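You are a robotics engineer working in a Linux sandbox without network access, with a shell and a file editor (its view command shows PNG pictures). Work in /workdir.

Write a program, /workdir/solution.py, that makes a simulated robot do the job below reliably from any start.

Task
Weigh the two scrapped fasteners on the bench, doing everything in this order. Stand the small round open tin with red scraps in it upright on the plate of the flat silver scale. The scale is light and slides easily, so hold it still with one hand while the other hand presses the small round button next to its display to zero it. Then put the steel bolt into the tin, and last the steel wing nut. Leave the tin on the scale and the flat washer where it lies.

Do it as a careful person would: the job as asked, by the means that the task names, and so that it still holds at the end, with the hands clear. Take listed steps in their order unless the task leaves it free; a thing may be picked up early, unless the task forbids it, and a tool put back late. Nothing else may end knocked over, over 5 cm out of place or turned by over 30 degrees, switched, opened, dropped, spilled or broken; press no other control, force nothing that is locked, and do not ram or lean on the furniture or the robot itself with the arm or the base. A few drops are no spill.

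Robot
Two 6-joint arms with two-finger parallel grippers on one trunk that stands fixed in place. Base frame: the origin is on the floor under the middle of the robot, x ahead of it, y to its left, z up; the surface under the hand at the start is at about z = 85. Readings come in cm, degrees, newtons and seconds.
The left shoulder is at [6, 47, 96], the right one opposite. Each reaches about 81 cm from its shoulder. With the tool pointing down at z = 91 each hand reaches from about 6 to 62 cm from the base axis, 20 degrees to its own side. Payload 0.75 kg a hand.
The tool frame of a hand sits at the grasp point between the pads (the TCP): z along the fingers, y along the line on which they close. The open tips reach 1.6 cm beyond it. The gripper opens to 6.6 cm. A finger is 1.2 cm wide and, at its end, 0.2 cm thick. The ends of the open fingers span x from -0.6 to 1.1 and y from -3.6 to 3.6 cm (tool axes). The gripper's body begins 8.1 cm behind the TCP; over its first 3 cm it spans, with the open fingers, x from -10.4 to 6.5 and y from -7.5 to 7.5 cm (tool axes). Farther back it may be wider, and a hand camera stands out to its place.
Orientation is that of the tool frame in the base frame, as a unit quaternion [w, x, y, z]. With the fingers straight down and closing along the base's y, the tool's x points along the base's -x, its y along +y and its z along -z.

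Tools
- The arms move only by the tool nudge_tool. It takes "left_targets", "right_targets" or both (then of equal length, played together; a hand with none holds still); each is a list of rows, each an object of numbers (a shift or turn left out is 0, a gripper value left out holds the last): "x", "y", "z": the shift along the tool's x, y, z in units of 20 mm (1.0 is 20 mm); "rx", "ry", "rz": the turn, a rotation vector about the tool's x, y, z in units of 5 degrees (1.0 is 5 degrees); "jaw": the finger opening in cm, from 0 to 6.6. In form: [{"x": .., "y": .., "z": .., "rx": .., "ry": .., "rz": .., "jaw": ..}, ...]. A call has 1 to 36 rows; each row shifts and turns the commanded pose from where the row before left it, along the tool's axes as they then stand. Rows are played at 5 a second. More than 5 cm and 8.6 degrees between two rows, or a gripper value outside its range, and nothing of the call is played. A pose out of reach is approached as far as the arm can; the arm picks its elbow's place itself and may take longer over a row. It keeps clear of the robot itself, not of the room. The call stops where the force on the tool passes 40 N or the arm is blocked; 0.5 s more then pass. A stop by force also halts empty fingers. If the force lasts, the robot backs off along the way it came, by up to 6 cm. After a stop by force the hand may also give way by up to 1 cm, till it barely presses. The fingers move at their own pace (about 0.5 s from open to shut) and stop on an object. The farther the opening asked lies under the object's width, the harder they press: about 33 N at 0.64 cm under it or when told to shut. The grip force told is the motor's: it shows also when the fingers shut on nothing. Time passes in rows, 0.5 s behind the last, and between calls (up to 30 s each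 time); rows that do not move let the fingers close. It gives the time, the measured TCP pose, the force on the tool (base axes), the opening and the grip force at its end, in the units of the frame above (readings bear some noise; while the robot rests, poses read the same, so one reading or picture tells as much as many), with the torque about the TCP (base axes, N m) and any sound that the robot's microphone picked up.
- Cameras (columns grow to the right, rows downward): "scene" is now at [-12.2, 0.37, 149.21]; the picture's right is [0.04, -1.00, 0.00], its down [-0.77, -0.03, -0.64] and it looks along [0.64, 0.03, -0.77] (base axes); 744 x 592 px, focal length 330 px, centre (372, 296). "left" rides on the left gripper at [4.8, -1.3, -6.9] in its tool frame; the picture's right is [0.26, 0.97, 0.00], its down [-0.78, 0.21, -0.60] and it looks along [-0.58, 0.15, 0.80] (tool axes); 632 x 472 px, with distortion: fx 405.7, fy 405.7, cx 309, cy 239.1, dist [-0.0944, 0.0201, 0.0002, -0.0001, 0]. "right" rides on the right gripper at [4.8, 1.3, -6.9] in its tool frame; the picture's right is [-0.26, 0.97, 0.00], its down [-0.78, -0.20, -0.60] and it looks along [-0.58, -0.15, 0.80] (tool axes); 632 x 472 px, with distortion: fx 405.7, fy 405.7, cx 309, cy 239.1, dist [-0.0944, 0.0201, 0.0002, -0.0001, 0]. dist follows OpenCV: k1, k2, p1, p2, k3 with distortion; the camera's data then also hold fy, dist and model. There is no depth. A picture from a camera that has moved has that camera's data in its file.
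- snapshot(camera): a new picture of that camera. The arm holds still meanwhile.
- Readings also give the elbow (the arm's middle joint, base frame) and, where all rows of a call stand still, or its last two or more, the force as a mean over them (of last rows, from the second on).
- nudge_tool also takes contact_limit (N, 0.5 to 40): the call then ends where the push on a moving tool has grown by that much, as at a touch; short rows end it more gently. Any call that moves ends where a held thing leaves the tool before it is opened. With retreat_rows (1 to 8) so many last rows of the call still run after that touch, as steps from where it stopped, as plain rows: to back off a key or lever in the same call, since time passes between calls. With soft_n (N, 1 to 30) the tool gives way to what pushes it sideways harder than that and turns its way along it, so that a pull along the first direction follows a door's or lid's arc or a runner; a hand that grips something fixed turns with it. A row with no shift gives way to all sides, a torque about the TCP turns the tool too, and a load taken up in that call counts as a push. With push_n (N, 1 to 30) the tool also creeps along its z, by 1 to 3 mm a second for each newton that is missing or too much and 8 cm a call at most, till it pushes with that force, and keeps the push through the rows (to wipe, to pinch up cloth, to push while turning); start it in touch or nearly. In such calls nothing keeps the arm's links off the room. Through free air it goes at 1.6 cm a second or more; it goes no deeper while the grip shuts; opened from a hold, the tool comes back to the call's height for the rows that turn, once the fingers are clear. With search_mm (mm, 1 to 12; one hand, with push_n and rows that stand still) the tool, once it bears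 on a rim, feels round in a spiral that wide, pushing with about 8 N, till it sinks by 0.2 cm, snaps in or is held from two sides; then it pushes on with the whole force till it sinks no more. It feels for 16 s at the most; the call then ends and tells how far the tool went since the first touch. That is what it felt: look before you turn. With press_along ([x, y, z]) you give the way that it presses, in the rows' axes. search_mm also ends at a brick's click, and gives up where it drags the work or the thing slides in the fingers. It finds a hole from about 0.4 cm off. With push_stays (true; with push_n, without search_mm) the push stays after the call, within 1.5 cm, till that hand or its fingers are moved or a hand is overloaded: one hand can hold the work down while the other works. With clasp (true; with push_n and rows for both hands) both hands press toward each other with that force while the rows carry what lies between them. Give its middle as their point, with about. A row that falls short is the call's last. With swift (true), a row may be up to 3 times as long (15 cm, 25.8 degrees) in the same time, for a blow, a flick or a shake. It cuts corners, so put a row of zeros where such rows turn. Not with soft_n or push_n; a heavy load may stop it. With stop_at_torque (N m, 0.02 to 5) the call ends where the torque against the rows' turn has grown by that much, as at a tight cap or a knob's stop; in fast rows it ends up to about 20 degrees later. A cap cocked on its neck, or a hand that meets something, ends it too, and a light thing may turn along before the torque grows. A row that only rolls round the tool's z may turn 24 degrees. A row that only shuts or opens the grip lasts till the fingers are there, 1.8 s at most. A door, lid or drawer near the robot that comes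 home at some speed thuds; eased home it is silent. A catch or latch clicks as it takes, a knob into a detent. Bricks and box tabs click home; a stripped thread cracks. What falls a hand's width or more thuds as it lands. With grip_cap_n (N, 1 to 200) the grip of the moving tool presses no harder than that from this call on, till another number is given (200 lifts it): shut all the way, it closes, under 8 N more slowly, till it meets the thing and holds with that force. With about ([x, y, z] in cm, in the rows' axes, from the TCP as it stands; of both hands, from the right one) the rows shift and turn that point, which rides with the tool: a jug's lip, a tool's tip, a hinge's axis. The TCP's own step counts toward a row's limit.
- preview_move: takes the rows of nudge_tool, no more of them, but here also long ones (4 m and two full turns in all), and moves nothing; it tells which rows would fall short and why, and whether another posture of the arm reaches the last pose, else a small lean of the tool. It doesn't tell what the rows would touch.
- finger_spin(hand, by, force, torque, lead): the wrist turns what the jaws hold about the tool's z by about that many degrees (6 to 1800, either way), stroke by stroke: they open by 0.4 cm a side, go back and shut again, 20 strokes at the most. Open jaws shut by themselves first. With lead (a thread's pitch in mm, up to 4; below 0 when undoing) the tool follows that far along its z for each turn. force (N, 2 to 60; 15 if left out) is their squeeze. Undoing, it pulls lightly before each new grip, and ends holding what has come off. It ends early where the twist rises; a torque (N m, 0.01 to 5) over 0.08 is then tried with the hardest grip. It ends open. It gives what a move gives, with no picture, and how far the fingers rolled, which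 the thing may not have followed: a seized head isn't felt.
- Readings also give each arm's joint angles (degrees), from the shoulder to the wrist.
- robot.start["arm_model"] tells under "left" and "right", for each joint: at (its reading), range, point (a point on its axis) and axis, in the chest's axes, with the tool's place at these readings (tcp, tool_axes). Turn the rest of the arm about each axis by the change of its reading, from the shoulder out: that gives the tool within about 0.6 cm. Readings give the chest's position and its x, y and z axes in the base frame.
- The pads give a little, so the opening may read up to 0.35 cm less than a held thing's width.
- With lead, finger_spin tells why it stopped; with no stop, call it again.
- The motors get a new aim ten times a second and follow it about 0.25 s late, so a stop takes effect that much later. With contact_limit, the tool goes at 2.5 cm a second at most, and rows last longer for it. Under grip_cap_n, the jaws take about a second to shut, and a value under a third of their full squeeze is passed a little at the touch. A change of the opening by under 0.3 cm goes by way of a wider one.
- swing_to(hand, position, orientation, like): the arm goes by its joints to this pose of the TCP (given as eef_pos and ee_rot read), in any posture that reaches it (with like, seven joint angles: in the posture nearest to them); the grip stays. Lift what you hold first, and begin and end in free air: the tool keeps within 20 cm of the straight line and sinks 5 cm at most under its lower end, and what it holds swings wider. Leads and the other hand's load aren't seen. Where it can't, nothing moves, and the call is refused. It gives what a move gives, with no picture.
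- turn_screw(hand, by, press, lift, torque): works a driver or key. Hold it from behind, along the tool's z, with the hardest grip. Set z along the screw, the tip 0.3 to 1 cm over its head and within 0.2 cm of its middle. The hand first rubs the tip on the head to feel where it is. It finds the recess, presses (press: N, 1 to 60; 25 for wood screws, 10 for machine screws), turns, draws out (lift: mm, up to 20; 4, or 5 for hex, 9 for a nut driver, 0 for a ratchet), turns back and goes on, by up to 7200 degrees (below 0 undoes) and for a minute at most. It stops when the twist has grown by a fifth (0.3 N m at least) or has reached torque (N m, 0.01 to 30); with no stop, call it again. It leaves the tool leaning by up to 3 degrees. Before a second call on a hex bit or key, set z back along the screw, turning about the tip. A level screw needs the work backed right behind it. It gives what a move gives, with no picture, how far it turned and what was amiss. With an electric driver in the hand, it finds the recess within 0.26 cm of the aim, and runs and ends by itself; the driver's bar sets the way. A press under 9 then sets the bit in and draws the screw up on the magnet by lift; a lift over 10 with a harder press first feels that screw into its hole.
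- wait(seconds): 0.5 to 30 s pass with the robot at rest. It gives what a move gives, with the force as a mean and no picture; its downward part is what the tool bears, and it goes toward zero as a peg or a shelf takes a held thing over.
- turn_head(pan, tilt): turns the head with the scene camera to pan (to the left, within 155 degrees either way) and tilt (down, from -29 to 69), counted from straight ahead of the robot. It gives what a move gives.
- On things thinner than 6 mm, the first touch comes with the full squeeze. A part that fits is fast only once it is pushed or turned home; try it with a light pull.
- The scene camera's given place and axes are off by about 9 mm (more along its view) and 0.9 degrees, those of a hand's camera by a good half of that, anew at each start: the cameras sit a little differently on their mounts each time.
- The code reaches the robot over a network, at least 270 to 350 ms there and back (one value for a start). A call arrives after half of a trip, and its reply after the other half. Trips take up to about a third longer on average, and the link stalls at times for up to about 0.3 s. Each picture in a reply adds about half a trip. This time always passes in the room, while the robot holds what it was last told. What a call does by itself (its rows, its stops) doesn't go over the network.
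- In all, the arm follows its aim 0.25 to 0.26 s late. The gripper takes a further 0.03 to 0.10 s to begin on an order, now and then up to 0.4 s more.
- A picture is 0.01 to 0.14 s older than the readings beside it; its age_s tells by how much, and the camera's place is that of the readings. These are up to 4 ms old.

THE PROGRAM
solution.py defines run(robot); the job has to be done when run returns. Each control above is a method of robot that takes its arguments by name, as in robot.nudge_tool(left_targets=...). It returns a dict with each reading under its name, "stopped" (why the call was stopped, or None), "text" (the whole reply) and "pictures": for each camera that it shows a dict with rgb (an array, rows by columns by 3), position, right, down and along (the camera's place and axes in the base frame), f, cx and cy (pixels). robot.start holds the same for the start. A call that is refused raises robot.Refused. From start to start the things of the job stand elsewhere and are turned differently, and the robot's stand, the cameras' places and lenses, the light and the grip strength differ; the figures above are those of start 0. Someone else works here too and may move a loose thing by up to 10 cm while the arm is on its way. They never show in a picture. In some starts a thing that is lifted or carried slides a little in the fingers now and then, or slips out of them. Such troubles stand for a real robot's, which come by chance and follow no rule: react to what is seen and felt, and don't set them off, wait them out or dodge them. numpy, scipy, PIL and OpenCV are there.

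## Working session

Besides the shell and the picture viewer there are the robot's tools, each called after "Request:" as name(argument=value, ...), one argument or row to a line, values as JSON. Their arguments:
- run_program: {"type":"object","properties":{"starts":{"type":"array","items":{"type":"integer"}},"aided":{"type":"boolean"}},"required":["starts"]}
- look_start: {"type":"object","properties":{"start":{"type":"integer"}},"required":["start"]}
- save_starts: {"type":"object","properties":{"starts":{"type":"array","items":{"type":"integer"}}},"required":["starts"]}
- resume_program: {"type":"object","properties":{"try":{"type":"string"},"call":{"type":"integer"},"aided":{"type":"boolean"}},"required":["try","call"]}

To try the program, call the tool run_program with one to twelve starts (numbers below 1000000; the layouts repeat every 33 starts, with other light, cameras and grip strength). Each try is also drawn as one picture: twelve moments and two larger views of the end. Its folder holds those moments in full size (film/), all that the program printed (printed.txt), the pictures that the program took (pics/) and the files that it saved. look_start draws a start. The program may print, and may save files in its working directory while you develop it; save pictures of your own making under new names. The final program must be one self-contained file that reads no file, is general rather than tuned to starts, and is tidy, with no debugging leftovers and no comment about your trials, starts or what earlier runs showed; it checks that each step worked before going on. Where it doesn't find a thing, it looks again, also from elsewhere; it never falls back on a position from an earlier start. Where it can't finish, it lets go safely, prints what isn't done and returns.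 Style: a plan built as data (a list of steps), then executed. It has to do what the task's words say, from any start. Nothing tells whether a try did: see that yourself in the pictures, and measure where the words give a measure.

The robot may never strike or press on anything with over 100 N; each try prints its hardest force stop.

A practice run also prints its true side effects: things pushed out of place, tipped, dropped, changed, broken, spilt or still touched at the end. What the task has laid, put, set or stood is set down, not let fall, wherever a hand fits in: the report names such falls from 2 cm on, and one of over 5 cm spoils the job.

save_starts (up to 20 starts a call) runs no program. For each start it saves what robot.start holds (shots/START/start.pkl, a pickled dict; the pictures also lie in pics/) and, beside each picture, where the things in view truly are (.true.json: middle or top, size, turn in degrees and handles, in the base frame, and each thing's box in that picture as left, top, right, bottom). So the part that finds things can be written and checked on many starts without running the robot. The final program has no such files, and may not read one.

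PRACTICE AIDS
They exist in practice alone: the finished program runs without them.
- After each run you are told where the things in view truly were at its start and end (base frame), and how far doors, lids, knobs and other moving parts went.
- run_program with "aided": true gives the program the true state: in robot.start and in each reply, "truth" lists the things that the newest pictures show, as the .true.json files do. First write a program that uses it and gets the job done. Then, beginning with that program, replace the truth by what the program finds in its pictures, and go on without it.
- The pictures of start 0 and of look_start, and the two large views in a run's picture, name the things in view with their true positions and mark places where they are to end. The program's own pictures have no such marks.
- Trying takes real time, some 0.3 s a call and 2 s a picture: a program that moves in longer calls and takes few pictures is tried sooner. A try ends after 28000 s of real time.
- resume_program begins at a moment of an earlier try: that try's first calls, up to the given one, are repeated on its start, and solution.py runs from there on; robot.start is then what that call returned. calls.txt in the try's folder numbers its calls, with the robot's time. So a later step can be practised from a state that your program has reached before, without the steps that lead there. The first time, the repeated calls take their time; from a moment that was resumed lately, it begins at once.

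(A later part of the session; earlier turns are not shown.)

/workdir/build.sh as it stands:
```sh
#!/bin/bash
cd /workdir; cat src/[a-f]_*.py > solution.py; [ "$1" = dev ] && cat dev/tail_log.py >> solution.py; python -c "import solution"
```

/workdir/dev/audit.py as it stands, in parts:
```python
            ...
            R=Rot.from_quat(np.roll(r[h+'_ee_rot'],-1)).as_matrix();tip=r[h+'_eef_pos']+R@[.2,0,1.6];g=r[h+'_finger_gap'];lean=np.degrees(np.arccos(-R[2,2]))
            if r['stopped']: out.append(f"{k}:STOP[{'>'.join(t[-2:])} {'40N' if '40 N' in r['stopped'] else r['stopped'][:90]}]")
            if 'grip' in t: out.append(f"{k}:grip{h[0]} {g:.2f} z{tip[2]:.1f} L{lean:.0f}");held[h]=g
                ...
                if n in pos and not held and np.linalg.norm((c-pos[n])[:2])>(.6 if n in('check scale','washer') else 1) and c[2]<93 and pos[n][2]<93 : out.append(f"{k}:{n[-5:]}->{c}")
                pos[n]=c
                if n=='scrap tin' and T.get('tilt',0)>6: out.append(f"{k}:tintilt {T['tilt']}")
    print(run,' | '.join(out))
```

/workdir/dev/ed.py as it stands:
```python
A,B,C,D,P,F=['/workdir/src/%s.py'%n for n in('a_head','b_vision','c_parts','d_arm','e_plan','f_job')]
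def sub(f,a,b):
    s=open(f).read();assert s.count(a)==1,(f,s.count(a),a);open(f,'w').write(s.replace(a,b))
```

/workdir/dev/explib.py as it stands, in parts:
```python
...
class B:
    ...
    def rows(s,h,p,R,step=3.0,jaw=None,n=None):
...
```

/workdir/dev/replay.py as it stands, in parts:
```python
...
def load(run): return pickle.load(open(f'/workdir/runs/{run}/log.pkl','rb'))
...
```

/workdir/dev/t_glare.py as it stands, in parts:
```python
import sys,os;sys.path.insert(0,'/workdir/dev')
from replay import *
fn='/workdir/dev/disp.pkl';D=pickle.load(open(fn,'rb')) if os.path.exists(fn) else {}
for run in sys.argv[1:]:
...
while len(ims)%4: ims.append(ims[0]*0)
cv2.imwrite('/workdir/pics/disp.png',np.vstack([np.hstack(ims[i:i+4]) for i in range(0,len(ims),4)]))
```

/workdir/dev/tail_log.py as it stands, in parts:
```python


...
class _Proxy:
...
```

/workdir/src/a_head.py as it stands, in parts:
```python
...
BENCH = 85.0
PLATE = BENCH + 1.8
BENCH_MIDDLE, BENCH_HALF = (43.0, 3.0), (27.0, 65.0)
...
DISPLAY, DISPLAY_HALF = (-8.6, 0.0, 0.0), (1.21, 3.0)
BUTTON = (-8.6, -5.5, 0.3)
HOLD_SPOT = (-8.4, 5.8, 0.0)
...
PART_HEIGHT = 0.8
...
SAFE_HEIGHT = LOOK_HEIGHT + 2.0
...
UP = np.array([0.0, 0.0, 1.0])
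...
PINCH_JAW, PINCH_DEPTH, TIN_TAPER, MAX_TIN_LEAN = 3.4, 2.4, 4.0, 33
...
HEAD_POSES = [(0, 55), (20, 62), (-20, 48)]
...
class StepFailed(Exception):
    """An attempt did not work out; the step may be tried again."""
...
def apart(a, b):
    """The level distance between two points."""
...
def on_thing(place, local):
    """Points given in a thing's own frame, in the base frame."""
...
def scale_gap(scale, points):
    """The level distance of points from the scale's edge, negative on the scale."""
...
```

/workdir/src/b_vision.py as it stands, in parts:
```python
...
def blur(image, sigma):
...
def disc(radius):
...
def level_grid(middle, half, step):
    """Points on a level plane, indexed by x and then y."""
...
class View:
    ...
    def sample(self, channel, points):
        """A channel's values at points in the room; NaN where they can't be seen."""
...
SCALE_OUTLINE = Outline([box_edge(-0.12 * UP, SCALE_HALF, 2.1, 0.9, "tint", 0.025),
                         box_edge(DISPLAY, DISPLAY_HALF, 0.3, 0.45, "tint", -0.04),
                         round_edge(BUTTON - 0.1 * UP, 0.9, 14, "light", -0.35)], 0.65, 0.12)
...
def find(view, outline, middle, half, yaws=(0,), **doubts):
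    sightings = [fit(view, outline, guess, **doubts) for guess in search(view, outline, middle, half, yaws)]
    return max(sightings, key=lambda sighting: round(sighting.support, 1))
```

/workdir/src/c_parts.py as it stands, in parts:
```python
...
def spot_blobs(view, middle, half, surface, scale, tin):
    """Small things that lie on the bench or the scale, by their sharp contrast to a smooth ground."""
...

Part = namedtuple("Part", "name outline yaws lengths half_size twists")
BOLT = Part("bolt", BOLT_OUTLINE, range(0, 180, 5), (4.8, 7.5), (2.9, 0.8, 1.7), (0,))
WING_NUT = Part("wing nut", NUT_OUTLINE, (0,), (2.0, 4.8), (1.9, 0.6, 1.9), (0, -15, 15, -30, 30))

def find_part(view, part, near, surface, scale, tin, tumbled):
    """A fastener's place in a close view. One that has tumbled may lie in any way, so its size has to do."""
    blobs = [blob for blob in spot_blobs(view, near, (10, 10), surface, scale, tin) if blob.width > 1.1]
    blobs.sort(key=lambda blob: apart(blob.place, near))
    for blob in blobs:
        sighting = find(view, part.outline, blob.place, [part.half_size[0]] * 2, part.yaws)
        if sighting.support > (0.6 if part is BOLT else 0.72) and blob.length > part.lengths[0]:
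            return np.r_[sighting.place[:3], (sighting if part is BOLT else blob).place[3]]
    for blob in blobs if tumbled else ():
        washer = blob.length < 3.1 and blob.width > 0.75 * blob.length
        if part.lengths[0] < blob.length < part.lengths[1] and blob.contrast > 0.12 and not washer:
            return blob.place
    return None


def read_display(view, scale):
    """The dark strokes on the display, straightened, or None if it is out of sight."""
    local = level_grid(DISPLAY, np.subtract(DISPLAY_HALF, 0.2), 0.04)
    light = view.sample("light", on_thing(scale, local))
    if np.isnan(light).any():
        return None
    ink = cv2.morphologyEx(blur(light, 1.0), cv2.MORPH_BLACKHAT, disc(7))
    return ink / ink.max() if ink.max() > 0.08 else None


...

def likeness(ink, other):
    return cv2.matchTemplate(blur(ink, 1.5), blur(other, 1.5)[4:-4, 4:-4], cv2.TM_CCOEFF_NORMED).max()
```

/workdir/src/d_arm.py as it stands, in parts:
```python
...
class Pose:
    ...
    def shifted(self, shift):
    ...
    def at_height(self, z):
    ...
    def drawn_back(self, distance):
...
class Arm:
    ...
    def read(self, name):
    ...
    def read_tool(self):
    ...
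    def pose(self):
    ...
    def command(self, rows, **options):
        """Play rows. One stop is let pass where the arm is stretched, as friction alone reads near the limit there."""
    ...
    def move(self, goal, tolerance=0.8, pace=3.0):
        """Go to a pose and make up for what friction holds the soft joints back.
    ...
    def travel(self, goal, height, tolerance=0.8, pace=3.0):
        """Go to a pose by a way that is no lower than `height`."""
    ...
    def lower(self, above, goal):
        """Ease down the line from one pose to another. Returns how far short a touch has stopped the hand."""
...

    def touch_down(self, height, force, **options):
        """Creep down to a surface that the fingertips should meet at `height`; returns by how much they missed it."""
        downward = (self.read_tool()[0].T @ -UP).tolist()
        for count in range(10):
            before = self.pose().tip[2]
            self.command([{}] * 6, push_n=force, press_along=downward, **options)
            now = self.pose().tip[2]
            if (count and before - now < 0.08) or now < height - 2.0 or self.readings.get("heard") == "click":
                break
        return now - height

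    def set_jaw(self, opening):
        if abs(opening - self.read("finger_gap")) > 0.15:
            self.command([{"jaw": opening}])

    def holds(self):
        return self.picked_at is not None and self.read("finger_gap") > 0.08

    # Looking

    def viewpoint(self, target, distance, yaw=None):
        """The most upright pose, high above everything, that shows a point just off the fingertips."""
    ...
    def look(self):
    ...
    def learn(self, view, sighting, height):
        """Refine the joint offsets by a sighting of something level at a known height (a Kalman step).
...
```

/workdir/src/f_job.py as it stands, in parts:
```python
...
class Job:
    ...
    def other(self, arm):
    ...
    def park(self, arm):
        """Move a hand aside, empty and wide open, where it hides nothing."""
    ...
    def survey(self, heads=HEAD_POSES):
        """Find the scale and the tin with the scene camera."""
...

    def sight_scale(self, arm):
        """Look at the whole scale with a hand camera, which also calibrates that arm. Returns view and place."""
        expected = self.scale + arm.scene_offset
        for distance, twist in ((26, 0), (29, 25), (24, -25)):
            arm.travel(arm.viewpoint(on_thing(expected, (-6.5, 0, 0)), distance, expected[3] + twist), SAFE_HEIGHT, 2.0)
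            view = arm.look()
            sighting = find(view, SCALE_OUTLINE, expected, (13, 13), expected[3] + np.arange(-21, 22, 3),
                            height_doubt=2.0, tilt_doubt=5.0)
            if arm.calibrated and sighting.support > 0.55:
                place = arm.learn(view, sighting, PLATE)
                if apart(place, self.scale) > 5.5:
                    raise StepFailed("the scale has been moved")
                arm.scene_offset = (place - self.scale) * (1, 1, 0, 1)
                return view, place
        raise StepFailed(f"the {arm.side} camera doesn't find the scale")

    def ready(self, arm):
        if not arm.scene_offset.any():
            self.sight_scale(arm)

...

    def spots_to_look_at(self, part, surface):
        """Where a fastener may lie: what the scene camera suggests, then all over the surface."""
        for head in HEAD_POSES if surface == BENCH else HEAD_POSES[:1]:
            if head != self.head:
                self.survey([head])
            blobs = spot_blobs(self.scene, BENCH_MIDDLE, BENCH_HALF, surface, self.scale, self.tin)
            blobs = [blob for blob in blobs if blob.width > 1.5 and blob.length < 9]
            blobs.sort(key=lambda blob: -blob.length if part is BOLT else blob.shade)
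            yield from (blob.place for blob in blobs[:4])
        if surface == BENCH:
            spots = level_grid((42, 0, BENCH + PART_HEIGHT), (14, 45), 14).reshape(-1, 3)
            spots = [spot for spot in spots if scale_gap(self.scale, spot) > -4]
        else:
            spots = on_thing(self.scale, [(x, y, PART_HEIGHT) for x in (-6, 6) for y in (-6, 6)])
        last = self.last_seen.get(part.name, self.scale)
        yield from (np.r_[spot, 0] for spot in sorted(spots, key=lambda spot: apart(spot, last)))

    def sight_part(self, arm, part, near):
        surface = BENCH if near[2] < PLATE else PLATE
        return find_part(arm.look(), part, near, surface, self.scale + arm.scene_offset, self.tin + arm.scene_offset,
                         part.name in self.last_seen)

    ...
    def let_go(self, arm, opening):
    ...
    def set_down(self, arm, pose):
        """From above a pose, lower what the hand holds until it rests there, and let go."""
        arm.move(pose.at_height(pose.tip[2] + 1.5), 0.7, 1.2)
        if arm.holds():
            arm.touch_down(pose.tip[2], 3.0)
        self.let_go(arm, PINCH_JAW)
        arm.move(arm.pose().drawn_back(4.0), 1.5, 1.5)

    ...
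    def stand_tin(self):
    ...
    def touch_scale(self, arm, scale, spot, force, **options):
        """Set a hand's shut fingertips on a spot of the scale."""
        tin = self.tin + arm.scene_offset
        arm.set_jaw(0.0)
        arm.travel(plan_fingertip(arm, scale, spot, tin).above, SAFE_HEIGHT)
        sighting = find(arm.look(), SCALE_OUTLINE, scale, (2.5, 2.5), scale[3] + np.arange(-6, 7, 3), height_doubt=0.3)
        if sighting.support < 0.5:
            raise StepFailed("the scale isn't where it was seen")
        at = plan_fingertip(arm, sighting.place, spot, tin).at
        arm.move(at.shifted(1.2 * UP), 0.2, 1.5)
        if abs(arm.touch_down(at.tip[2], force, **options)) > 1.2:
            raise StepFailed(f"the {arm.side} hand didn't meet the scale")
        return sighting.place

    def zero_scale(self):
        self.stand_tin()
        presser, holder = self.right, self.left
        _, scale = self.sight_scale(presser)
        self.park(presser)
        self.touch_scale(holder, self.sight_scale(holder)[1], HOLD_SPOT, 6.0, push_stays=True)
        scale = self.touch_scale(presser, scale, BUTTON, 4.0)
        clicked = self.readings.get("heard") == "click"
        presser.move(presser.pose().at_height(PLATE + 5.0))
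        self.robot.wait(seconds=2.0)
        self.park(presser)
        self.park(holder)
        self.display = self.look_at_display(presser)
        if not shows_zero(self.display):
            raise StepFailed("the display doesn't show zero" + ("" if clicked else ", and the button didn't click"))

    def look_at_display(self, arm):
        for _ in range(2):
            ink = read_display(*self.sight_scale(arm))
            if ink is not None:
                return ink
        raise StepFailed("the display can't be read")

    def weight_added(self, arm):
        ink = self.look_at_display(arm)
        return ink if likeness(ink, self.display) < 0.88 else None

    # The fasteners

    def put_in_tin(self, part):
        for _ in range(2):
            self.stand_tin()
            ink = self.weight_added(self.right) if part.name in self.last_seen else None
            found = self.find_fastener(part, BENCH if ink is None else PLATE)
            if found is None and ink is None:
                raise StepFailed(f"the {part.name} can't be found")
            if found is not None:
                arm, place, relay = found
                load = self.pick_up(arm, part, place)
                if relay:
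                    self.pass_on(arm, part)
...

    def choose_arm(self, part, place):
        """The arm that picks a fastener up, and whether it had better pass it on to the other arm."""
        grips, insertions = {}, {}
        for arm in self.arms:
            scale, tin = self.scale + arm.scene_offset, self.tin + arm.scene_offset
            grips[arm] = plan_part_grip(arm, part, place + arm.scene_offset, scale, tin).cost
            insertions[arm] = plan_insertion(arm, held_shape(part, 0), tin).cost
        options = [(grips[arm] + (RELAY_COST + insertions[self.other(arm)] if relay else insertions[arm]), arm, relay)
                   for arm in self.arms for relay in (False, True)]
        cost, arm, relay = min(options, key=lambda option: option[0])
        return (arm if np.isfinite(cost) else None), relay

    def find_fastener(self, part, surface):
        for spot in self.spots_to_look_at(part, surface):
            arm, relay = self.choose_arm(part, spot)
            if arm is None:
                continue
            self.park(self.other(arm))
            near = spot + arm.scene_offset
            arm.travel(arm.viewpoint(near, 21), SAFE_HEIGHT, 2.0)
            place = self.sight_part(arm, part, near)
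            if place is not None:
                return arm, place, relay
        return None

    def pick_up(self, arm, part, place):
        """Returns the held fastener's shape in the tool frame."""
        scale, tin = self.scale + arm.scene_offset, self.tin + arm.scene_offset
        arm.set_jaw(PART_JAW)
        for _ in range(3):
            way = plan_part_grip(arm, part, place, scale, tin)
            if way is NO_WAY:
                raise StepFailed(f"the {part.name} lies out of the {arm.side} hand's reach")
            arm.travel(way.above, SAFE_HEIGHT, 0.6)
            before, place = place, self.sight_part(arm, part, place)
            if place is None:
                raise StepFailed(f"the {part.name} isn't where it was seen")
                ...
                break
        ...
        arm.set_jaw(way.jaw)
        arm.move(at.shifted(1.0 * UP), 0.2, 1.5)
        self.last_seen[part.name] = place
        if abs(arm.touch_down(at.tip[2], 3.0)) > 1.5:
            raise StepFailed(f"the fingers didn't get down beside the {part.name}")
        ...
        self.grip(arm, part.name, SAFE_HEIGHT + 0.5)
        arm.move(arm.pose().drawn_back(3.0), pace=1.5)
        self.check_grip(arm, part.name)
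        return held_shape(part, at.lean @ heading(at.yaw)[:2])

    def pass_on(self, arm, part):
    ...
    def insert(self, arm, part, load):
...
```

View /workdir/pics/tin.png

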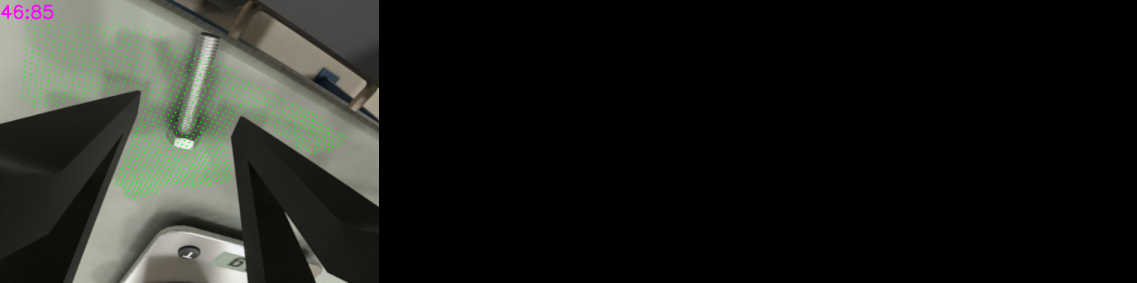

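```bash
cd /workdir && cat > dev/t_glare2.py <<'E'
import sys,os;sys.path.insert(0,'/workdir/dev')
from replay import *
D=pickle.load(open('/workdir/dev/disp.pkl','rb'));rows=[]
for run,l in D.items():
  for k,side,light in l:
    light=blur(light,1.0);ground=cv2.morphologyEx(light,cv2.MORPH_CLOSE,disc(14));depth=ground-light
    local=blur(cv2.dilate(depth,disc(9)),4);ink=depth/np.maximum(local,0.3*depth.max())
    rows.append((np.ptp(ground[:,15:-15])/depth.max(),ink,light))
rows.sort(key=lambda r:r[0]);print(len(rows),np.percentile([r[0] for r in rows],[10,25,50,75,90]))
ims=[]
for q,ink,light in rows[:60:15]+rows[-32:]:
    o=np.clip(np.exp(light)-10,0,255)[::-1,::-1].astype(np.uint8)
    o=np.hstack([o,np.clip(ink*255,0,255)[::-1,::-1].astype(np.uint8)]);cv2.putText(o,'%.2f'%q,(0,10),0,.4,255);ims.append(o)
cv2.imwrite('/workdir/pics/disp.png',np.vstack([np.hstack(ims[i:i+4]) for i in range(0,len(ims),4)]))
good=[r[1] for r in rows if r[0]<.3]
M=np.array([[likeness(a,b) for b in good] for a in good]);print(len(good),np.histogram(M,np.arange(0,1.05,.05))[0])
print(np.round(sorted(np.abs(np.flatnonzero(i.max(0)>.5)*.04-2.8).max() for i in good),1))
E
python dev/t_glare2.py
```

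```text
122 [0.08 0.11 0.15 0.22 0.41]
103 [   0    0    0 1364 3280  296    0    0    0    0    0    0   15  638 1271   52    0    0  748 2945]
[1.4 1.4 1.4 1.4 1.4 1.5 1.5 1.5 1.5 1.5 1.5 1.5 1.5 1.5 1.5 1.5 1.5 1.5 1.5 1.5 1.5 1.5 1.5 1.5 1.5 1.5 1.5 1.5 1.5 1.5 1.5 1.5 1.5 1.5 1.5 1.5 1.5 1.5 2.  2.  2.  2.1 2.1 2.1 2.1 2.1 2.1 2.1 2.1
 2.1 2.1 2.1 2.1 2.1 2.1 2.1 2.1 2.1 2.1 2.1 2.1 2.1 2.1 2.1 2.1 2.1 2.1 2.1 2.1 2.1 2.1 2.1 2.1 2.1 2.1 2.1 2.1 2.1 2.1 2.1 2.1 2.1 2.1 2.1 2.2 2.2 2.2 2.2 2.2 2.2 2.2 2.2 2.2 2.2 2.2 2.2 2.2 2.2
 2.2 2.2 2.2 2.2 2.2]
```

View /workdir/pics/disp.png

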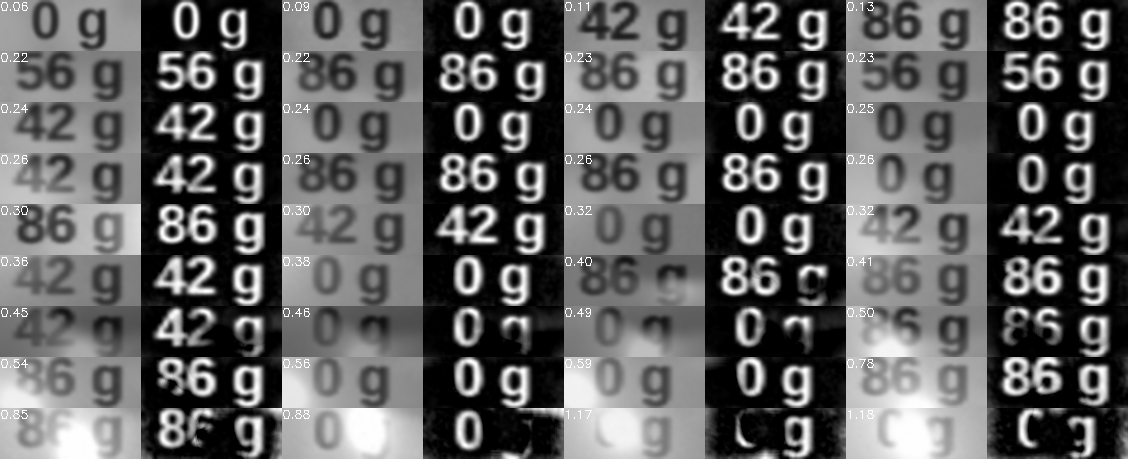

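```bash
cd /workdir && python - <<'E'
import sys;sys.path.insert(0,'/workdir/dev')
from ed import *
def between(f,a,b,new):
    s=open(f).read();i=s.index(a);j=s.index(b,i) if b else len(s);open(f,'w').write(s[:i]+new+s[j:])
sub(B,'key=lambda sighting: round(sighting.support, 1))','key=lambda sighting: sighting.support)')
between(C,'def read_display(','def likeness(','''Text = namedtuple("Text", "glare ink")
TEXT_GRID = level_grid(DISPLAY, np.subtract(DISPLAY_HALF, 0.2), 0.04)


def read_display(view, scale):
    """The dark strokes on the display, straightened, and how much glare spoils them."""
    light = blur(view.sample("light", on_thing(scale, TEXT_GRID)), 1.0)
    ground = cv2.morphologyEx(light, cv2.MORPH_CLOSE, disc(14))
    depth = ground - light
    if np.isnan(light).any() or depth.max() < 0.1:
        return Text(np.inf, None)
    ink = depth / np.maximum(blur(cv2.dilate(depth, disc(9)), 4.0), 0.3 * depth.max())
    return Text(np.ptp(ground[:, 15:-15]) / depth.max(), ink)


def shows_zero(ink):
    """Whether the text is as short as one digit and the unit."""
    return np.abs(TEXT_GRID[ink > 0.6][:, 1]).max() < 1.8


''')
between(C,'def likeness(',None,'''def same_text(ink, other):
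    return cv2.matchTemplate(blur(ink, 1.5), blur(other, 1.5)[4:-4, 4:-4], cv2.TM_CCOEFF_NORMED).max() > 0.85


''')
sub(C,'"name outline yaws lengths half_size twists"','"name outline yaws lengths half_size twists thickest"')
sub(C,'(2.9, 0.8, 1.7), (0,))','(2.9, 0.8, 1.7), (0,), 1.3)')
sub(C,'(0, -15, 15, -30, 30))','(0, -15, 15, -30, 30), 2.2)')
sub(C,'(0.6 if part is BOLT else 0.72)','(0.58 if part is BOLT else 0.72)')

between(D,'    def touch_down(','    def set_jaw(','''    def touch_down(self, height, force, **options):
        """Creep down to a surface that the fingertips should meet at `height`; returns by how much they missed it."""
        downward = (self.read_tool()[0].T @ -UP).tolist()
        for count in range(10):
            before = self.pose().tip[2]
            self.command([{}] * 6, push_n=force, press_along=downward, **options)
            now = self.pose().tip[2]
            if (count and before - now < 0.08) or now < height - 2.0 or self.readings.get("heard") == "click":
                break
        return now - height

    def land(self, at, force, tolerance=0.2, **options):
        """Aim from just above a pose, then come down until something bears the hand; returns as touch_down does."""
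        above = at.shifted(2.2 * UP)
        self.move(above, tolerance, 1.5)
        self.lower(above, at.shifted(0.7 * UP))
        return self.touch_down(at.tip[2], force, **options)

''')

between(F,'    def sight_scale(','    def ready(','''    def scale_views(self, arm):
        """Hand camera views of the whole scale, each with the scale's place. They also calibrate that arm."""
        for distance, twist in ((26, 0), (28, 35), (28, -35)):
            expected = self.scale + arm.scene_offset
            arm.travel(arm.viewpoint(on_thing(expected, (-6.5, 0, 0)), distance, expected[3] + twist), SAFE_HEIGHT, 2.0)
            view = arm.look()
            sighting = find(view, SCALE_OUTLINE, expected, (13, 13), expected[3] + np.arange(-21, 22, 3),
                            height_doubt=2.0, tilt_doubt=5.0)
            if arm.calibrated and sighting.support > 0.55:
                place = arm.learn(view, sighting, PLATE)
                if apart(place, self.scale) > 5.5:
                    raise StepFailed("the scale has been moved")
                arm.scene_offset = (place - self.scale) * (1, 1, 0, 1)
                yield view, place

    def sight_scale(self, arm):
        for _, place in self.scale_views(arm):
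            return place
        raise StepFailed(f"the {arm.side} camera doesn't find the scale")

''')
between(F,'    def spots_to_look_at(','    def sight_part(','''    def likely_spots(self, part, surface):
        """Where the scene camera suggests that a fastener lies."""
        blobs = spot_blobs(self.scene, BENCH_MIDDLE, BENCH_HALF, surface, self.scale, self.tin)
        blobs = [blob for blob in blobs if blob.width > 1.5 and blob.length < 9]
        blobs.sort(key=lambda blob: -blob.length if part is BOLT else blob.shade)
        return [blob.place for blob in blobs[:4]]

    def other_spots(self, part):
        """What the scene camera suggests with the head turned elsewhere, then spots all over the bench."""
        for head in HEAD_POSES[1:]:
            self.survey([head] + HEAD_POSES)
            yield from self.likely_spots(part, BENCH)
        spots = level_grid((42, 0, BENCH + PART_HEIGHT), (14, 45), 14).reshape(-1, 3)
        last = self.last_seen.get(part.name, self.scale)
        for spot in sorted(spots, key=lambda spot: apart(spot, last)):
            if scale_gap(self.scale, spot) > -4:
                yield np.r_[spot, 0]

''')
between(F,'        arm.move(pose.at_height(pose.tip[2] + 1.5), 0.7, 1.2)','        self.let_go(arm, PINCH_JAW)','''        arm.land(pose, 3.0, 0.7)
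''')
sub(F,'''        arm.move(at.shifted(1.2 * UP), 0.2, 1.5)
        if abs(arm.touch_down(at.tip[2], force, **options)) > 1.2:''','''        if abs(arm.land(at, force, **options)) > 1.2:''')
sub(F,'''        arm.move(at.shifted(1.0 * UP), 0.2, 1.5)
        self.last_seen[part.name] = place
        if abs(arm.touch_down(at.tip[2], 3.0)) > 1.5:''','''        self.last_seen[part.name] = place
        if abs(arm.land(at, 3.0)) > 1.5:''')
sub(F,'''        arm.move(arm.pose().drawn_back(3.0), pace=1.5)
''','''        if arm.read("finger_gap") > part.thickest:
            raise StepFailed(f"the {part.name} sits awry in the fingers")
        arm.move(arm.pose().drawn_back(3.0), 1.2, 1.5)
''')
between(F,'    def zero_scale(','    def choose_arm(','''    def zero_scale(self):
        self.stand_tin()
        presser, holder = self.right, self.left
        scale = self.sight_scale(presser)
        self.park(presser)
        self.touch_scale(holder, self.sight_scale(holder), HOLD_SPOT, 6.0, push_stays=True)
        self.touch_scale(presser, scale, BUTTON, 4.0)
        presser.move(presser.pose().at_height(PLATE + 5.0), 1.5)
        self.robot.wait(seconds=2.0)
        self.park(presser)
        self.display = self.look_at_display(presser)
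        if not shows_zero(self.display):
            raise StepFailed("the display doesn't show zero")

    def look_at_display(self, first):
        """The text on the display, from the first view without glare or else from the one with least."""
        best = Text(np.inf, None)
        for arm in (first, self.other(first)):
            self.park(self.other(arm))
            for view, scale in self.scale_views(arm):
                best = min(best, read_display(view, scale), key=lambda text: text.glare)
                if best.glare < 0.33:
                    return best.ink
        if best.ink is None:
            raise StepFailed("the display can't be read")
        return best.ink

    def weight_added(self, arm):
        """Whether the display has changed since it was noted last; if so, it is noted anew."""
        ink = self.look_at_display(arm)
        if same_text(ink, self.display):
            return False
        self.display = ink
        return True

    # The fasteners

    def put_in_tin(self, part):
        for _ in range(3):
            self.stand_tin()
            found = self.find_fastener(part, self.likely_spots(part, BENCH))
            if found is None and part.name in self.last_seen:
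                # It has left the fingers: onto the scale, into the tin or somewhere out of sight.
                corners = on_thing(self.scale, [(x, y, PART_HEIGHT) for x in (-6, 6) for y in (-6, 6)])
                found = self.find_fastener(part, self.likely_spots(part, PLATE) + [np.r_[xyz, 0] for xyz in corners])
                if found is None and self.weight_added(self.right):
                    return
            found = found or self.find_fastener(part, self.other_spots(part))
            if found is None:
                raise StepFailed(f"the {part.name} can't be found")
            arm, place, relay = found
            load = self.pick_up(arm, part, place)
            if relay:
                self.pass_on(arm, part)
            else:
                self.insert(arm, part, load)
                if self.weight_added(arm):
                    return
                raise StepFailed(f"the display shows no weight of the {part.name}")
        raise StepFailed(f"the {part.name} is still on the bench")

''')
sub(F,'''    def find_fastener(self, part, surface):
        for spot in self.spots_to_look_at(part, surface):''','''    def find_fastener(self, part, spots):
        """Look closely at these spots until the fastener shows: (arm, place, whether to pass it on), or None."""
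        for spot in spots:''')
E
cat >> dev/ed.py <<'E'
def between(f,a,b,new):
    s=open(f).read();i=s.index(a);j=s.index(b,i) if b else len(s);open(f,'w').write(s[:i]+new+s[j:])
E
python - <<'E'
s=open('/workdir/dev/audit.py').read()
s=s.replace("            if r['stopped']:","            last=(R,tip)\n            if r['stopped']:")
s=s.replace("                pos[n]=c\n","                pos[n]=c\n                if held and n in('bolt','wing nut','scrap tin') and c[2]>(91 if n=='scrap tin' and 'carry_tin' in t else 93) and np.linalg.norm(c-last[1])<7: out.append(f\"{n[-3:]}@{(c-last[1])@last[0]}\")\n")
s=s.replace("    print(run,","    tin=pos['scrap tin'];out.append('END '+' '.join('%s:%s'%(n[-3:],'IN' if np.linalg.norm((pos[n]-tin)[:2])<4 and pos[n][2]<93.5 else 'OUT%s'%pos[n]) for n in('bolt','wing nut') if n in pos))\n    print(run[4:],")
open('/workdir/dev/audit.py','w').write(s)
E
./build.sh dev; python dev/audit.py runs/011_* runs/010_* | grep -o "start[0-9]*\|[a-z]*@\[[^]]*\]" | tr '\n' ' '
```

```text
start137 tin@[-0.5  4.   0.8] tin@[-0.5  3.9  0.8] tin@[-0.9  3.7  0.8] tin@[-0.9  3.7  0.8] tin@[-0.9  3.7  0.8] olt@[-0.5 -0.8 -0.9] olt@[-0.5 -0.5 -0.9] olt@[-0.6 -0.5 -0.9] olt@[-0.6 -0.5 -0.8] olt@[-0.6 -0.5 -0.8] olt@[-0.6 -0.6 -0.8] nut@[ 0.4 -0.2 -1. ] nut@[ 0.5 -0.3 -0.9] nut@[ 0.5 -0.3 -0.9] nut@[ 0.5 -0.4 -0.8] nut@[ 0.5 -0.4 -0.8] nut@[ 0.5 -0.3 -0.9] nut@[ 0.5 -0.3 -0.8] nut@[ 0.5 -0.4 -0.9] nut@[ 0.5 -0.4 -0.9] nut@[ 0.5 -0.4 -0.9] start139 tin@[0.1 3.8 1.1] tin@[0.1 3.8 1.1] tin@[0.1 3.9 1.1] tin@[0.1 3.9 1.1] tin@[0.1 3.9 1.1] tin@[0.2 3.8 1. ] olt@[ 0.3 -0.2 -0.7] olt@[ 0.8 -0.2 -0.4] olt@[ 0.9 -0.2 -0.4] olt@[ 0.9 -0.2 -0.4] olt@[ 0.9 -0.2 -0.4] olt@[ 0.9 -0.2 -0.5] olt@[ 0.9 -0.2 -0.6] olt@[ 0.9 -0.2 -0.5] olt@[ 0.8 -0.2 -0.5] nut@[-0.1 -0.1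 -0.8] nut@[ 0.1 -0.2 -0.5] nut@[ 0.6 -0.2 -0.4] nut@[ 0.5 -0.1 -0.5] nut@[ 0.4 -0.2 -0.5] nut@[ 0.4 -0.1 -0.5] nut@[ 0.5 -0.1 -0.4] nut@[ 0.3 -0.1 -0.4] nut@[ 0.4 -0.1 -0.5] nut@[ 0.4 -0.1 -0.4] nut@[ 0.4 -0.2 -0.5] nut@[ 0.4 -0.2 -0.4] start143 tin@[0.4 4.  1.1] tin@[0.4 3.9 1.2] tin@[0.2 4.5 1. ] tin@[0.3 4.6 1.1] tin@[0.2 4.5 1.1] tin@[0.  4.5 1.1] tin@[0.2 4.5 1.1] tin@[0.2 4.5 1.1] nut@[ 0.4 -0.1 -0.5] nut@[ 0.4 -0.1 -0.6] nut@[ 0.5 -0.  -0.6] nut@[ 0.4  0.1 -0.6] nut@[ 0.3  0.3 -0.7] nut@[ 0.3  0.3 -0.7] nut@[ 0.4  0.4 -0.7] nut@[ 0.4  0.4 -0.7] nut@[ 0.3  0.3 -0.7] nut@[ 0.4  0.3 -0.7] start145 tin@[0.4 3.7 1.2] tin@[0.3 3.8 1.1] tin@[0.6 3.9 1.1] tin@[0.7 4.  1.2] tin@[0.7 4.  1.2] tin@[0.7 4.  1.3] olt@[-0.4 -0.1 -0.9] olt@[-0.2  0.4 -0.8] olt@[ 0.   0.5 -0.8] olt@[ 0.1  0.5 -0.9] olt@[ 0.   0.6 -0.7] olt@[ 0.1  0.5 -0.8] olt@[ 0.1  0.5 -0.9] nut@[ 0.1  0.3 -1. ] nut@[ 0.1  0.2 -1. ] nut@[-0.1  0.4 -1.1] nut@[-0.1  0.4 -1.1] nut@[-0.1  0.4 -0.9] nut@[-0.1  0.4 -1.1] nut@[-0.1  0.5 -0.8] start146 tin@[0.4 4.5 0.8] tin@[0.4 4.3 0.8] tin@[0.5 4.4 0.9] tin@[0.5 4.2 0.9] tin@[0.5 4.2 0.9] tin@[0.5 4.2 0.9] olt@[ 1.4 -0.2 -0.5] olt@[ 1.6  0.1 -0.6] olt@[ 1.6 -0.  -0.7] olt@[ 1.5  0.1 -0.7] olt@[ 1.6  0.1 -0.7] nut@[ 0.4 -0.3 -1. ] nut@[ 0.6 -0.4 -0.8] nut@[ 0.6 -0.4 -0.8] nut@[ 0.6 -0.4 -0.8] nut@[ 0.7 -0.4 -0.8] nut@[ 0.6 -0.4 -0.8] start148 tin@[ 0.3 -4.4  0.9] tin@[ 0.2 -4.4  0.9] tin@[ 0.5 -3.8  0.9] tin@[ 0.4 -3.8  1. ] tin@[ 0.2 -3.9  0.9] tin@[ 0.2 -3.9  0.9] tin@[ 0.1 -3.8  0.9] olt@[ 0.2 -0.4 -1. ] olt@[ 0.1 -0.4 -1.1] olt@[ 0.4 -0.1 -1.1] olt@[ 0.4  0.  -1.1] olt@[ 0.3  0.  -1.1] olt@[ 0.4  0.1 -1. ] olt@[ 0.4  0.1 -1.1] olt@[ 0.3  0.  -1.1] olt@[ 0.3  0.1 -1. ] nut@[ 0.3  0.2 -1.1] nut@[ 0.4  0.3 -1.1] nut@[ 0.4 -0.1 -1.2] nut@[ 0.4 -0.1 -1.1] nut@[ 0.4 -0.1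 -1.1] nut@[ 0.3  0.1 -1.2] nut@[ 0.2  0.1 -1.2] nut@[ 0.3  0.1 -1. ] nut@[ 0.2  0.1 -1.2] nut@[ 0.3  0.1 -1.2] nut@[ 0.3  0.1 -1.2] nut@[ 0.2  0.1 -1.2] nut@[ 0.2  0.1 -1.2] nut@[ 0.3  0.1 -1.2] nut@[ 0.2  0.1 -1.2] nut@[ 0.3  0.1 -1.2] start154 tin@[0.1 4.3 0.7] tin@[0.1 4.2 0.6] tin@[-0.6  4.   0.7] tin@[-0.7  3.7  0.8] tin@[-0.7  3.7  0.8] tin@[-0.6  3.8  0.8] tin@[-0.6  3.8  0.8] olt@[ 0.1  0.4 -0.7] olt@[ 0.1  0.3 -0.7] olt@[ 0.1 -0.2 -0.8] olt@[ 0.6 -0.5 -0.8] olt@[ 0.6 -0.5 -0.8] olt@[ 0.6 -0.5 -0.8] olt@[ 0.6 -0.5 -0.7] olt@[ 0.7 -0.5 -0.8] olt@[ 0.6 -0.5 -0.8] start155 tin@[0.4 4.1 0.9] tin@[0.4 4.1 1. ] tin@[0.4 4.1 0.9] tin@[0.3 4.1 1. ] tin@[0.3 4.1 1. ] tin@[0.4 4.1 0.9] tin@[0.4 4.1 0.9] olt@[ 0.7 -0.1 -0.9] olt@[ 0.8 -0.1 -0.9] olt@[ 0.9 -0.  -0.8] olt@[ 0.8 -0.1 -0.9] olt@[ 0.8 -0.1 -0.9] olt@[ 0.8 -0.1 -0.8] olt@[ 0.8 -0.1 -0.8] olt@[ 0.8 -0.1 -0.9] olt@[ 0.8 -0.1 -0.8] nut@[ 0.5 -0.1 -0.9] nut@[ 0.6 -0.  -0.9] nut@[ 0.6  0.1 -1. ] nut@[ 0.7  0.  -0.9] nut@[ 0.7  0.  -0.9] nut@[ 0.7  0.  -0.9] nut@[ 0.6 -0.  -0.9] nut@[ 0.6  0.1 -0.9] nut@[ 0.7  0.  -0.9] start116 tin@[1.1 4.4 0.8] tin@[1.1 4.4 0.7] tin@[1.  4.6 0.7] tin@[1.  4.6 0.7] tin@[1.  4.2 0.9] tin@[1.  4.2 0.9] tin@[1.  4.3 0.9] tin@[1.1 4.2 0.9] tin@[1.  4.2 1. ] olt@[ 0.4 -0.2 -0.9] olt@[ 0.4 -0.1 -0.7] olt@[ 0.4 -0.1 -0.8] olt@[ 0.4 -0.1 -0.7] olt@[ 0.5 -0.  -0.7] olt@[ 0.4 -0.  -0.6] olt@[ 0.4 -0.  -0.6] olt@[ 0.4 -0.1 -0.7] olt@[ 0.4 -0.1 -0.7] olt@[ 0.4 -0.1 -0.7] nut@[ 0.2 -0.1 -0.9] nut@[ 0.4 -0.  -0.8] nut@[ 0.5  0.  -0.8] nut@[ 0.4 -0.  -0.8] nut@[ 0.4 -0.1 -0.8] nut@[ 0.3 -0.  -0.8] nut@[ 0.4  0.  -0.8] nut@[ 0.4 -0.1 -0.8] nut@[ 0.3 -0.  -0.7] nut@[ 0.1 -0.1 -0.9] nut@[ 0.4 -0.  -0.8] nut@[ 0.3 -0.  -0.8] nut@[ 0.4  0.  -0.7] nut@[ 0.3 -0.  -0.8] nut@[ 0.4  0.1 -0.7] nut@[ 0.3 -0.  -0.8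] nut@[ 0.3 -0.1 -0.8] nut@[ 0.3 -0.  -0.7] nut@[ 0.3 -0.1 -0.8] start119 tin@[ 0.3 -3.8  1.2] tin@[ 0.2 -3.7  1.2] tin@[-0.2 -4.1  1.2] tin@[-0.1 -4.1  1.3] tin@[ 0.  -4.2  1.2] tin@[ 0.  -4.2  1.2] tin@[ 0.  -4.1  1.1] tin@[-0.  -4.1  1.2] olt@[ 0.2  0.2 -0.6] olt@[ 0.2  0.  -0.6] olt@[ 0.2  0.2 -0.6] olt@[ 0.1  0.1 -0.7] olt@[ 0.   0.1 -0.7] olt@[ 0.   0.1 -0.7] olt@[ 0.   0.  -0.7] olt@[ 0.   0.  -0.7] olt@[ 0.1  0.1 -0.8] olt@[ 0.1  0.  -0.7] olt@[ 0.1  0.  -0.7] nut@[ 0.3 -0.2 -0.5] nut@[ 0.4 -0.2 -0.5] nut@[ 0.1 -0.  -0.5] nut@[ 0.2  0.1 -0.4] nut@[ 0.2  0.  -0.4] nut@[ 0.2  0.  -0.4] nut@[ 0.2  0.  -0.4] nut@[ 0.2  0.  -0.5] nut@[ 0.2  0.  -0.4] nut@[ 0.2  0.1 -0.5] start124 tin@[-0.2  4.6  0.8] tin@[-0.1  4.6  0.7] tin@[0.  4.5 0.9] tin@[-0.   4.5  0.9] tin@[-0.   4.2  1.2] tin@[-0.   4.1  1.2] tin@[-0.   4.1  1.2] tin@[-0.   4.2  1.2] olt@[ 1.   0.3 -0.5] olt@[ 1.   0.1 -0.6] olt@[ 1.4  0.1 -0.1] olt@[ 1.1  0.1 -0.6] olt@[ 1.1  0.  -0.6] olt@[ 1.1  0.  -0.5] olt@[ 1.1  0.1 -0.5] olt@[ 1.1  0.1 -0.5] nut@[ 0.  -0.2 -0.6] nut@[ 0.1 -0.  -0.5] nut@[ 0.1 -0.  -0.6] nut@[ 0.1 -0.  -0.7] nut@[ 0.1 -0.  -0.6] nut@[ 0.1 -0.  -0.6] nut@[ 0.2  0.  -0.6] nut@[ 0.2 -0.  -0.6] start78 tin@[0.2 4.3 0.9] tin@[0.2 4.2 0.9] tin@[0.1 4.4 0.9] tin@[0.1 4.1 1.1] tin@[0.  4.2 1.1] olt@[ 0.7  0.2 -0.8] olt@[ 0.7  0.2 -0.8] olt@[ 0.8  0.2 -0.8] olt@[ 0.6  0.1 -0.8] olt@[ 0.8 -0.  -0.7] olt@[ 0.7 -0.  -0.7] olt@[ 0.7  0.  -0.6] nut@[-0.  -0.2 -0.9] nut@[-0.  -0.2 -0.9] nut@[-0.  -0.1 -0.9] nut@[-0.   0.1 -0.9] nut@[-0.   0.1 -0.9] nut@[-0.   0.1 -0.8] nut@[-0.1  0.1 -0.9] nut@[-0.   0.1 -0.8] nut@[-0.1  0.1 -0.9] nut@[-0.   0.  -0.9] nut@[-0.1  0.1 -0.9] start81 tin@[1.5 3.9 1. ] tin@[1.5 3.9 1.1] tin@[1.6 4.3 1. ] tin@[1.6 4.4 0.9] tin@[2.4 4.2 1.5] tin@[1.7 4.3 0.7] olt@[-0.5  0.3 -1.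 ] olt@[-0.7  0.5 -1. ] olt@[-0.7  0.5 -1.3] olt@[-0.6  0.5 -1. ] olt@[-0.6  0.5 -1.1] olt@[-0.6  0.5 -1. ] olt@[-0.7  0.5 -1.3] olt@[-0.6  0.6 -1. ] olt@[-0.6  0.5 -1.1] olt@[-0.6  0.5 -1.1] olt@[-0.6  0.6 -1.1] olt@[-0.6  0.5 -1. ] olt@[-0.7  0.5 -1.1] olt@[-0.6  0.6 -1. ] olt@[-0.7  0.6 -1. ] nut@[ 0.5 -0.3 -0.4] nut@[ 0.3 -0.2 -0.3] nut@[ 0.1 -0.1 -0.2] nut@[ 0.1 -0.  -0.3] nut@[ 0.1 -0.1 -0.2] nut@[ 0.1 -0.1 -0.2] nut@[ 0.2 -0.  -0.2] nut@[ 0.1 -0.1 -0.3] 
```

```bash
cd /workdir && ls && wc -l src/*.py && cat dev/audit.py
```

```text
build.sh
dev
pics
runs
shots
solution.py
src
start0
summ.py
   90 src/a_head.py
  178 src/b_vision.py
  115 src/c_parts.py
  314 src/d_arm.py
  115 src/e_plan.py
  407 src/f_job.py
 1219 total
import sys,pickle,numpy as np
from scipy.spatial.transform import Rotation as Rot
np.set_printoptions(precision=1,suppress=True,linewidth=200)
for run in sys.argv[1:]:
    run=run.rstrip('/').split('/')[-1]
    L=pickle.load(open(f'/workdir/runs/{run}/log.pkl','rb'));out=[];gap={'left':6.6,'right':6.6};held={};prev=None;pos={}
    for k,(tag,kw,r) in enumerate(L):
        t=tag.split(' ')[-1].split('>')
        h='left' if 'left_targets' in kw else 'right' if 'right_targets' in kw else None
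        if r.get('heard'): out.append(f"{k}:{r['heard']}")
        if h:
            R=Rot.from_quat(np.roll(r[h+'_ee_rot'],-1)).as_matrix();tip=r[h+'_eef_pos']+R@[.2,0,1.6];g=r[h+'_finger_gap'];lean=np.degrees(np.arccos(-R[2,2]))
            last=(R,tip)
            if r['stopped']: out.append(f"{k}:STOP[{'>'.join(t[-2:])} {'40N' if '40 N' in r['stopped'] else r['stopped'][:90]}]")
            if 'grip' in t: out.append(f"{k}:grip{h[0]} {g:.2f} z{tip[2]:.1f} L{lean:.0f}");held[h]=g
            elif 'let_go' in t: out.append(f"{k}:{'in' if 'insert' in t else 'down'} z{tip[2]:.1f} L{lean:.0f}");held.pop(h,None)
            elif h in held and abs(g-held[h])>.12: out.append(f"{k}:GAP {g:.2f} z{tip[2]:.1f}");held[h]=g
            if h in held and g<.05: held.pop(h)
        for T in r.get('truth') or []:
            n=T['name']
            if n in('bolt','wing nut','scrap tin','check scale','washer'):
                c=np.array(T['centre'])
                if n in pos and not held and np.linalg.norm((c-pos[n])[:2])>(.6 if n in('check scale','washer') else 1) and c[2]<93 and pos[n][2]<93 : out.append(f"{k}:{n[-5:]}->{c}")
                pos[n]=c
                if held and n in('bolt','wing nut','scrap tin') and c[2]>(91 if n=='scrap tin' and 'carry_tin' in t else 93) and np.linalg.norm(c-last[1])<7: out.append(f"{n[-3:]}@{(c-last[1])@last[0]}")
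                if n=='scrap tin' and T.get('tilt',0)>6: out.append(f"{k}:tintilt {T['tilt']}")
    tin=pos['scrap tin'];out.append('END '+' '.join('%s:%s'%(n[-3:],'IN' if np.linalg.norm((pos[n]-tin)[:2])<4 and pos[n][2]<93.5 else 'OUT%s'%pos[n]) for n in('bolt','wing nut') if n in pos))
    print(run[4:],' | '.join(out))
```

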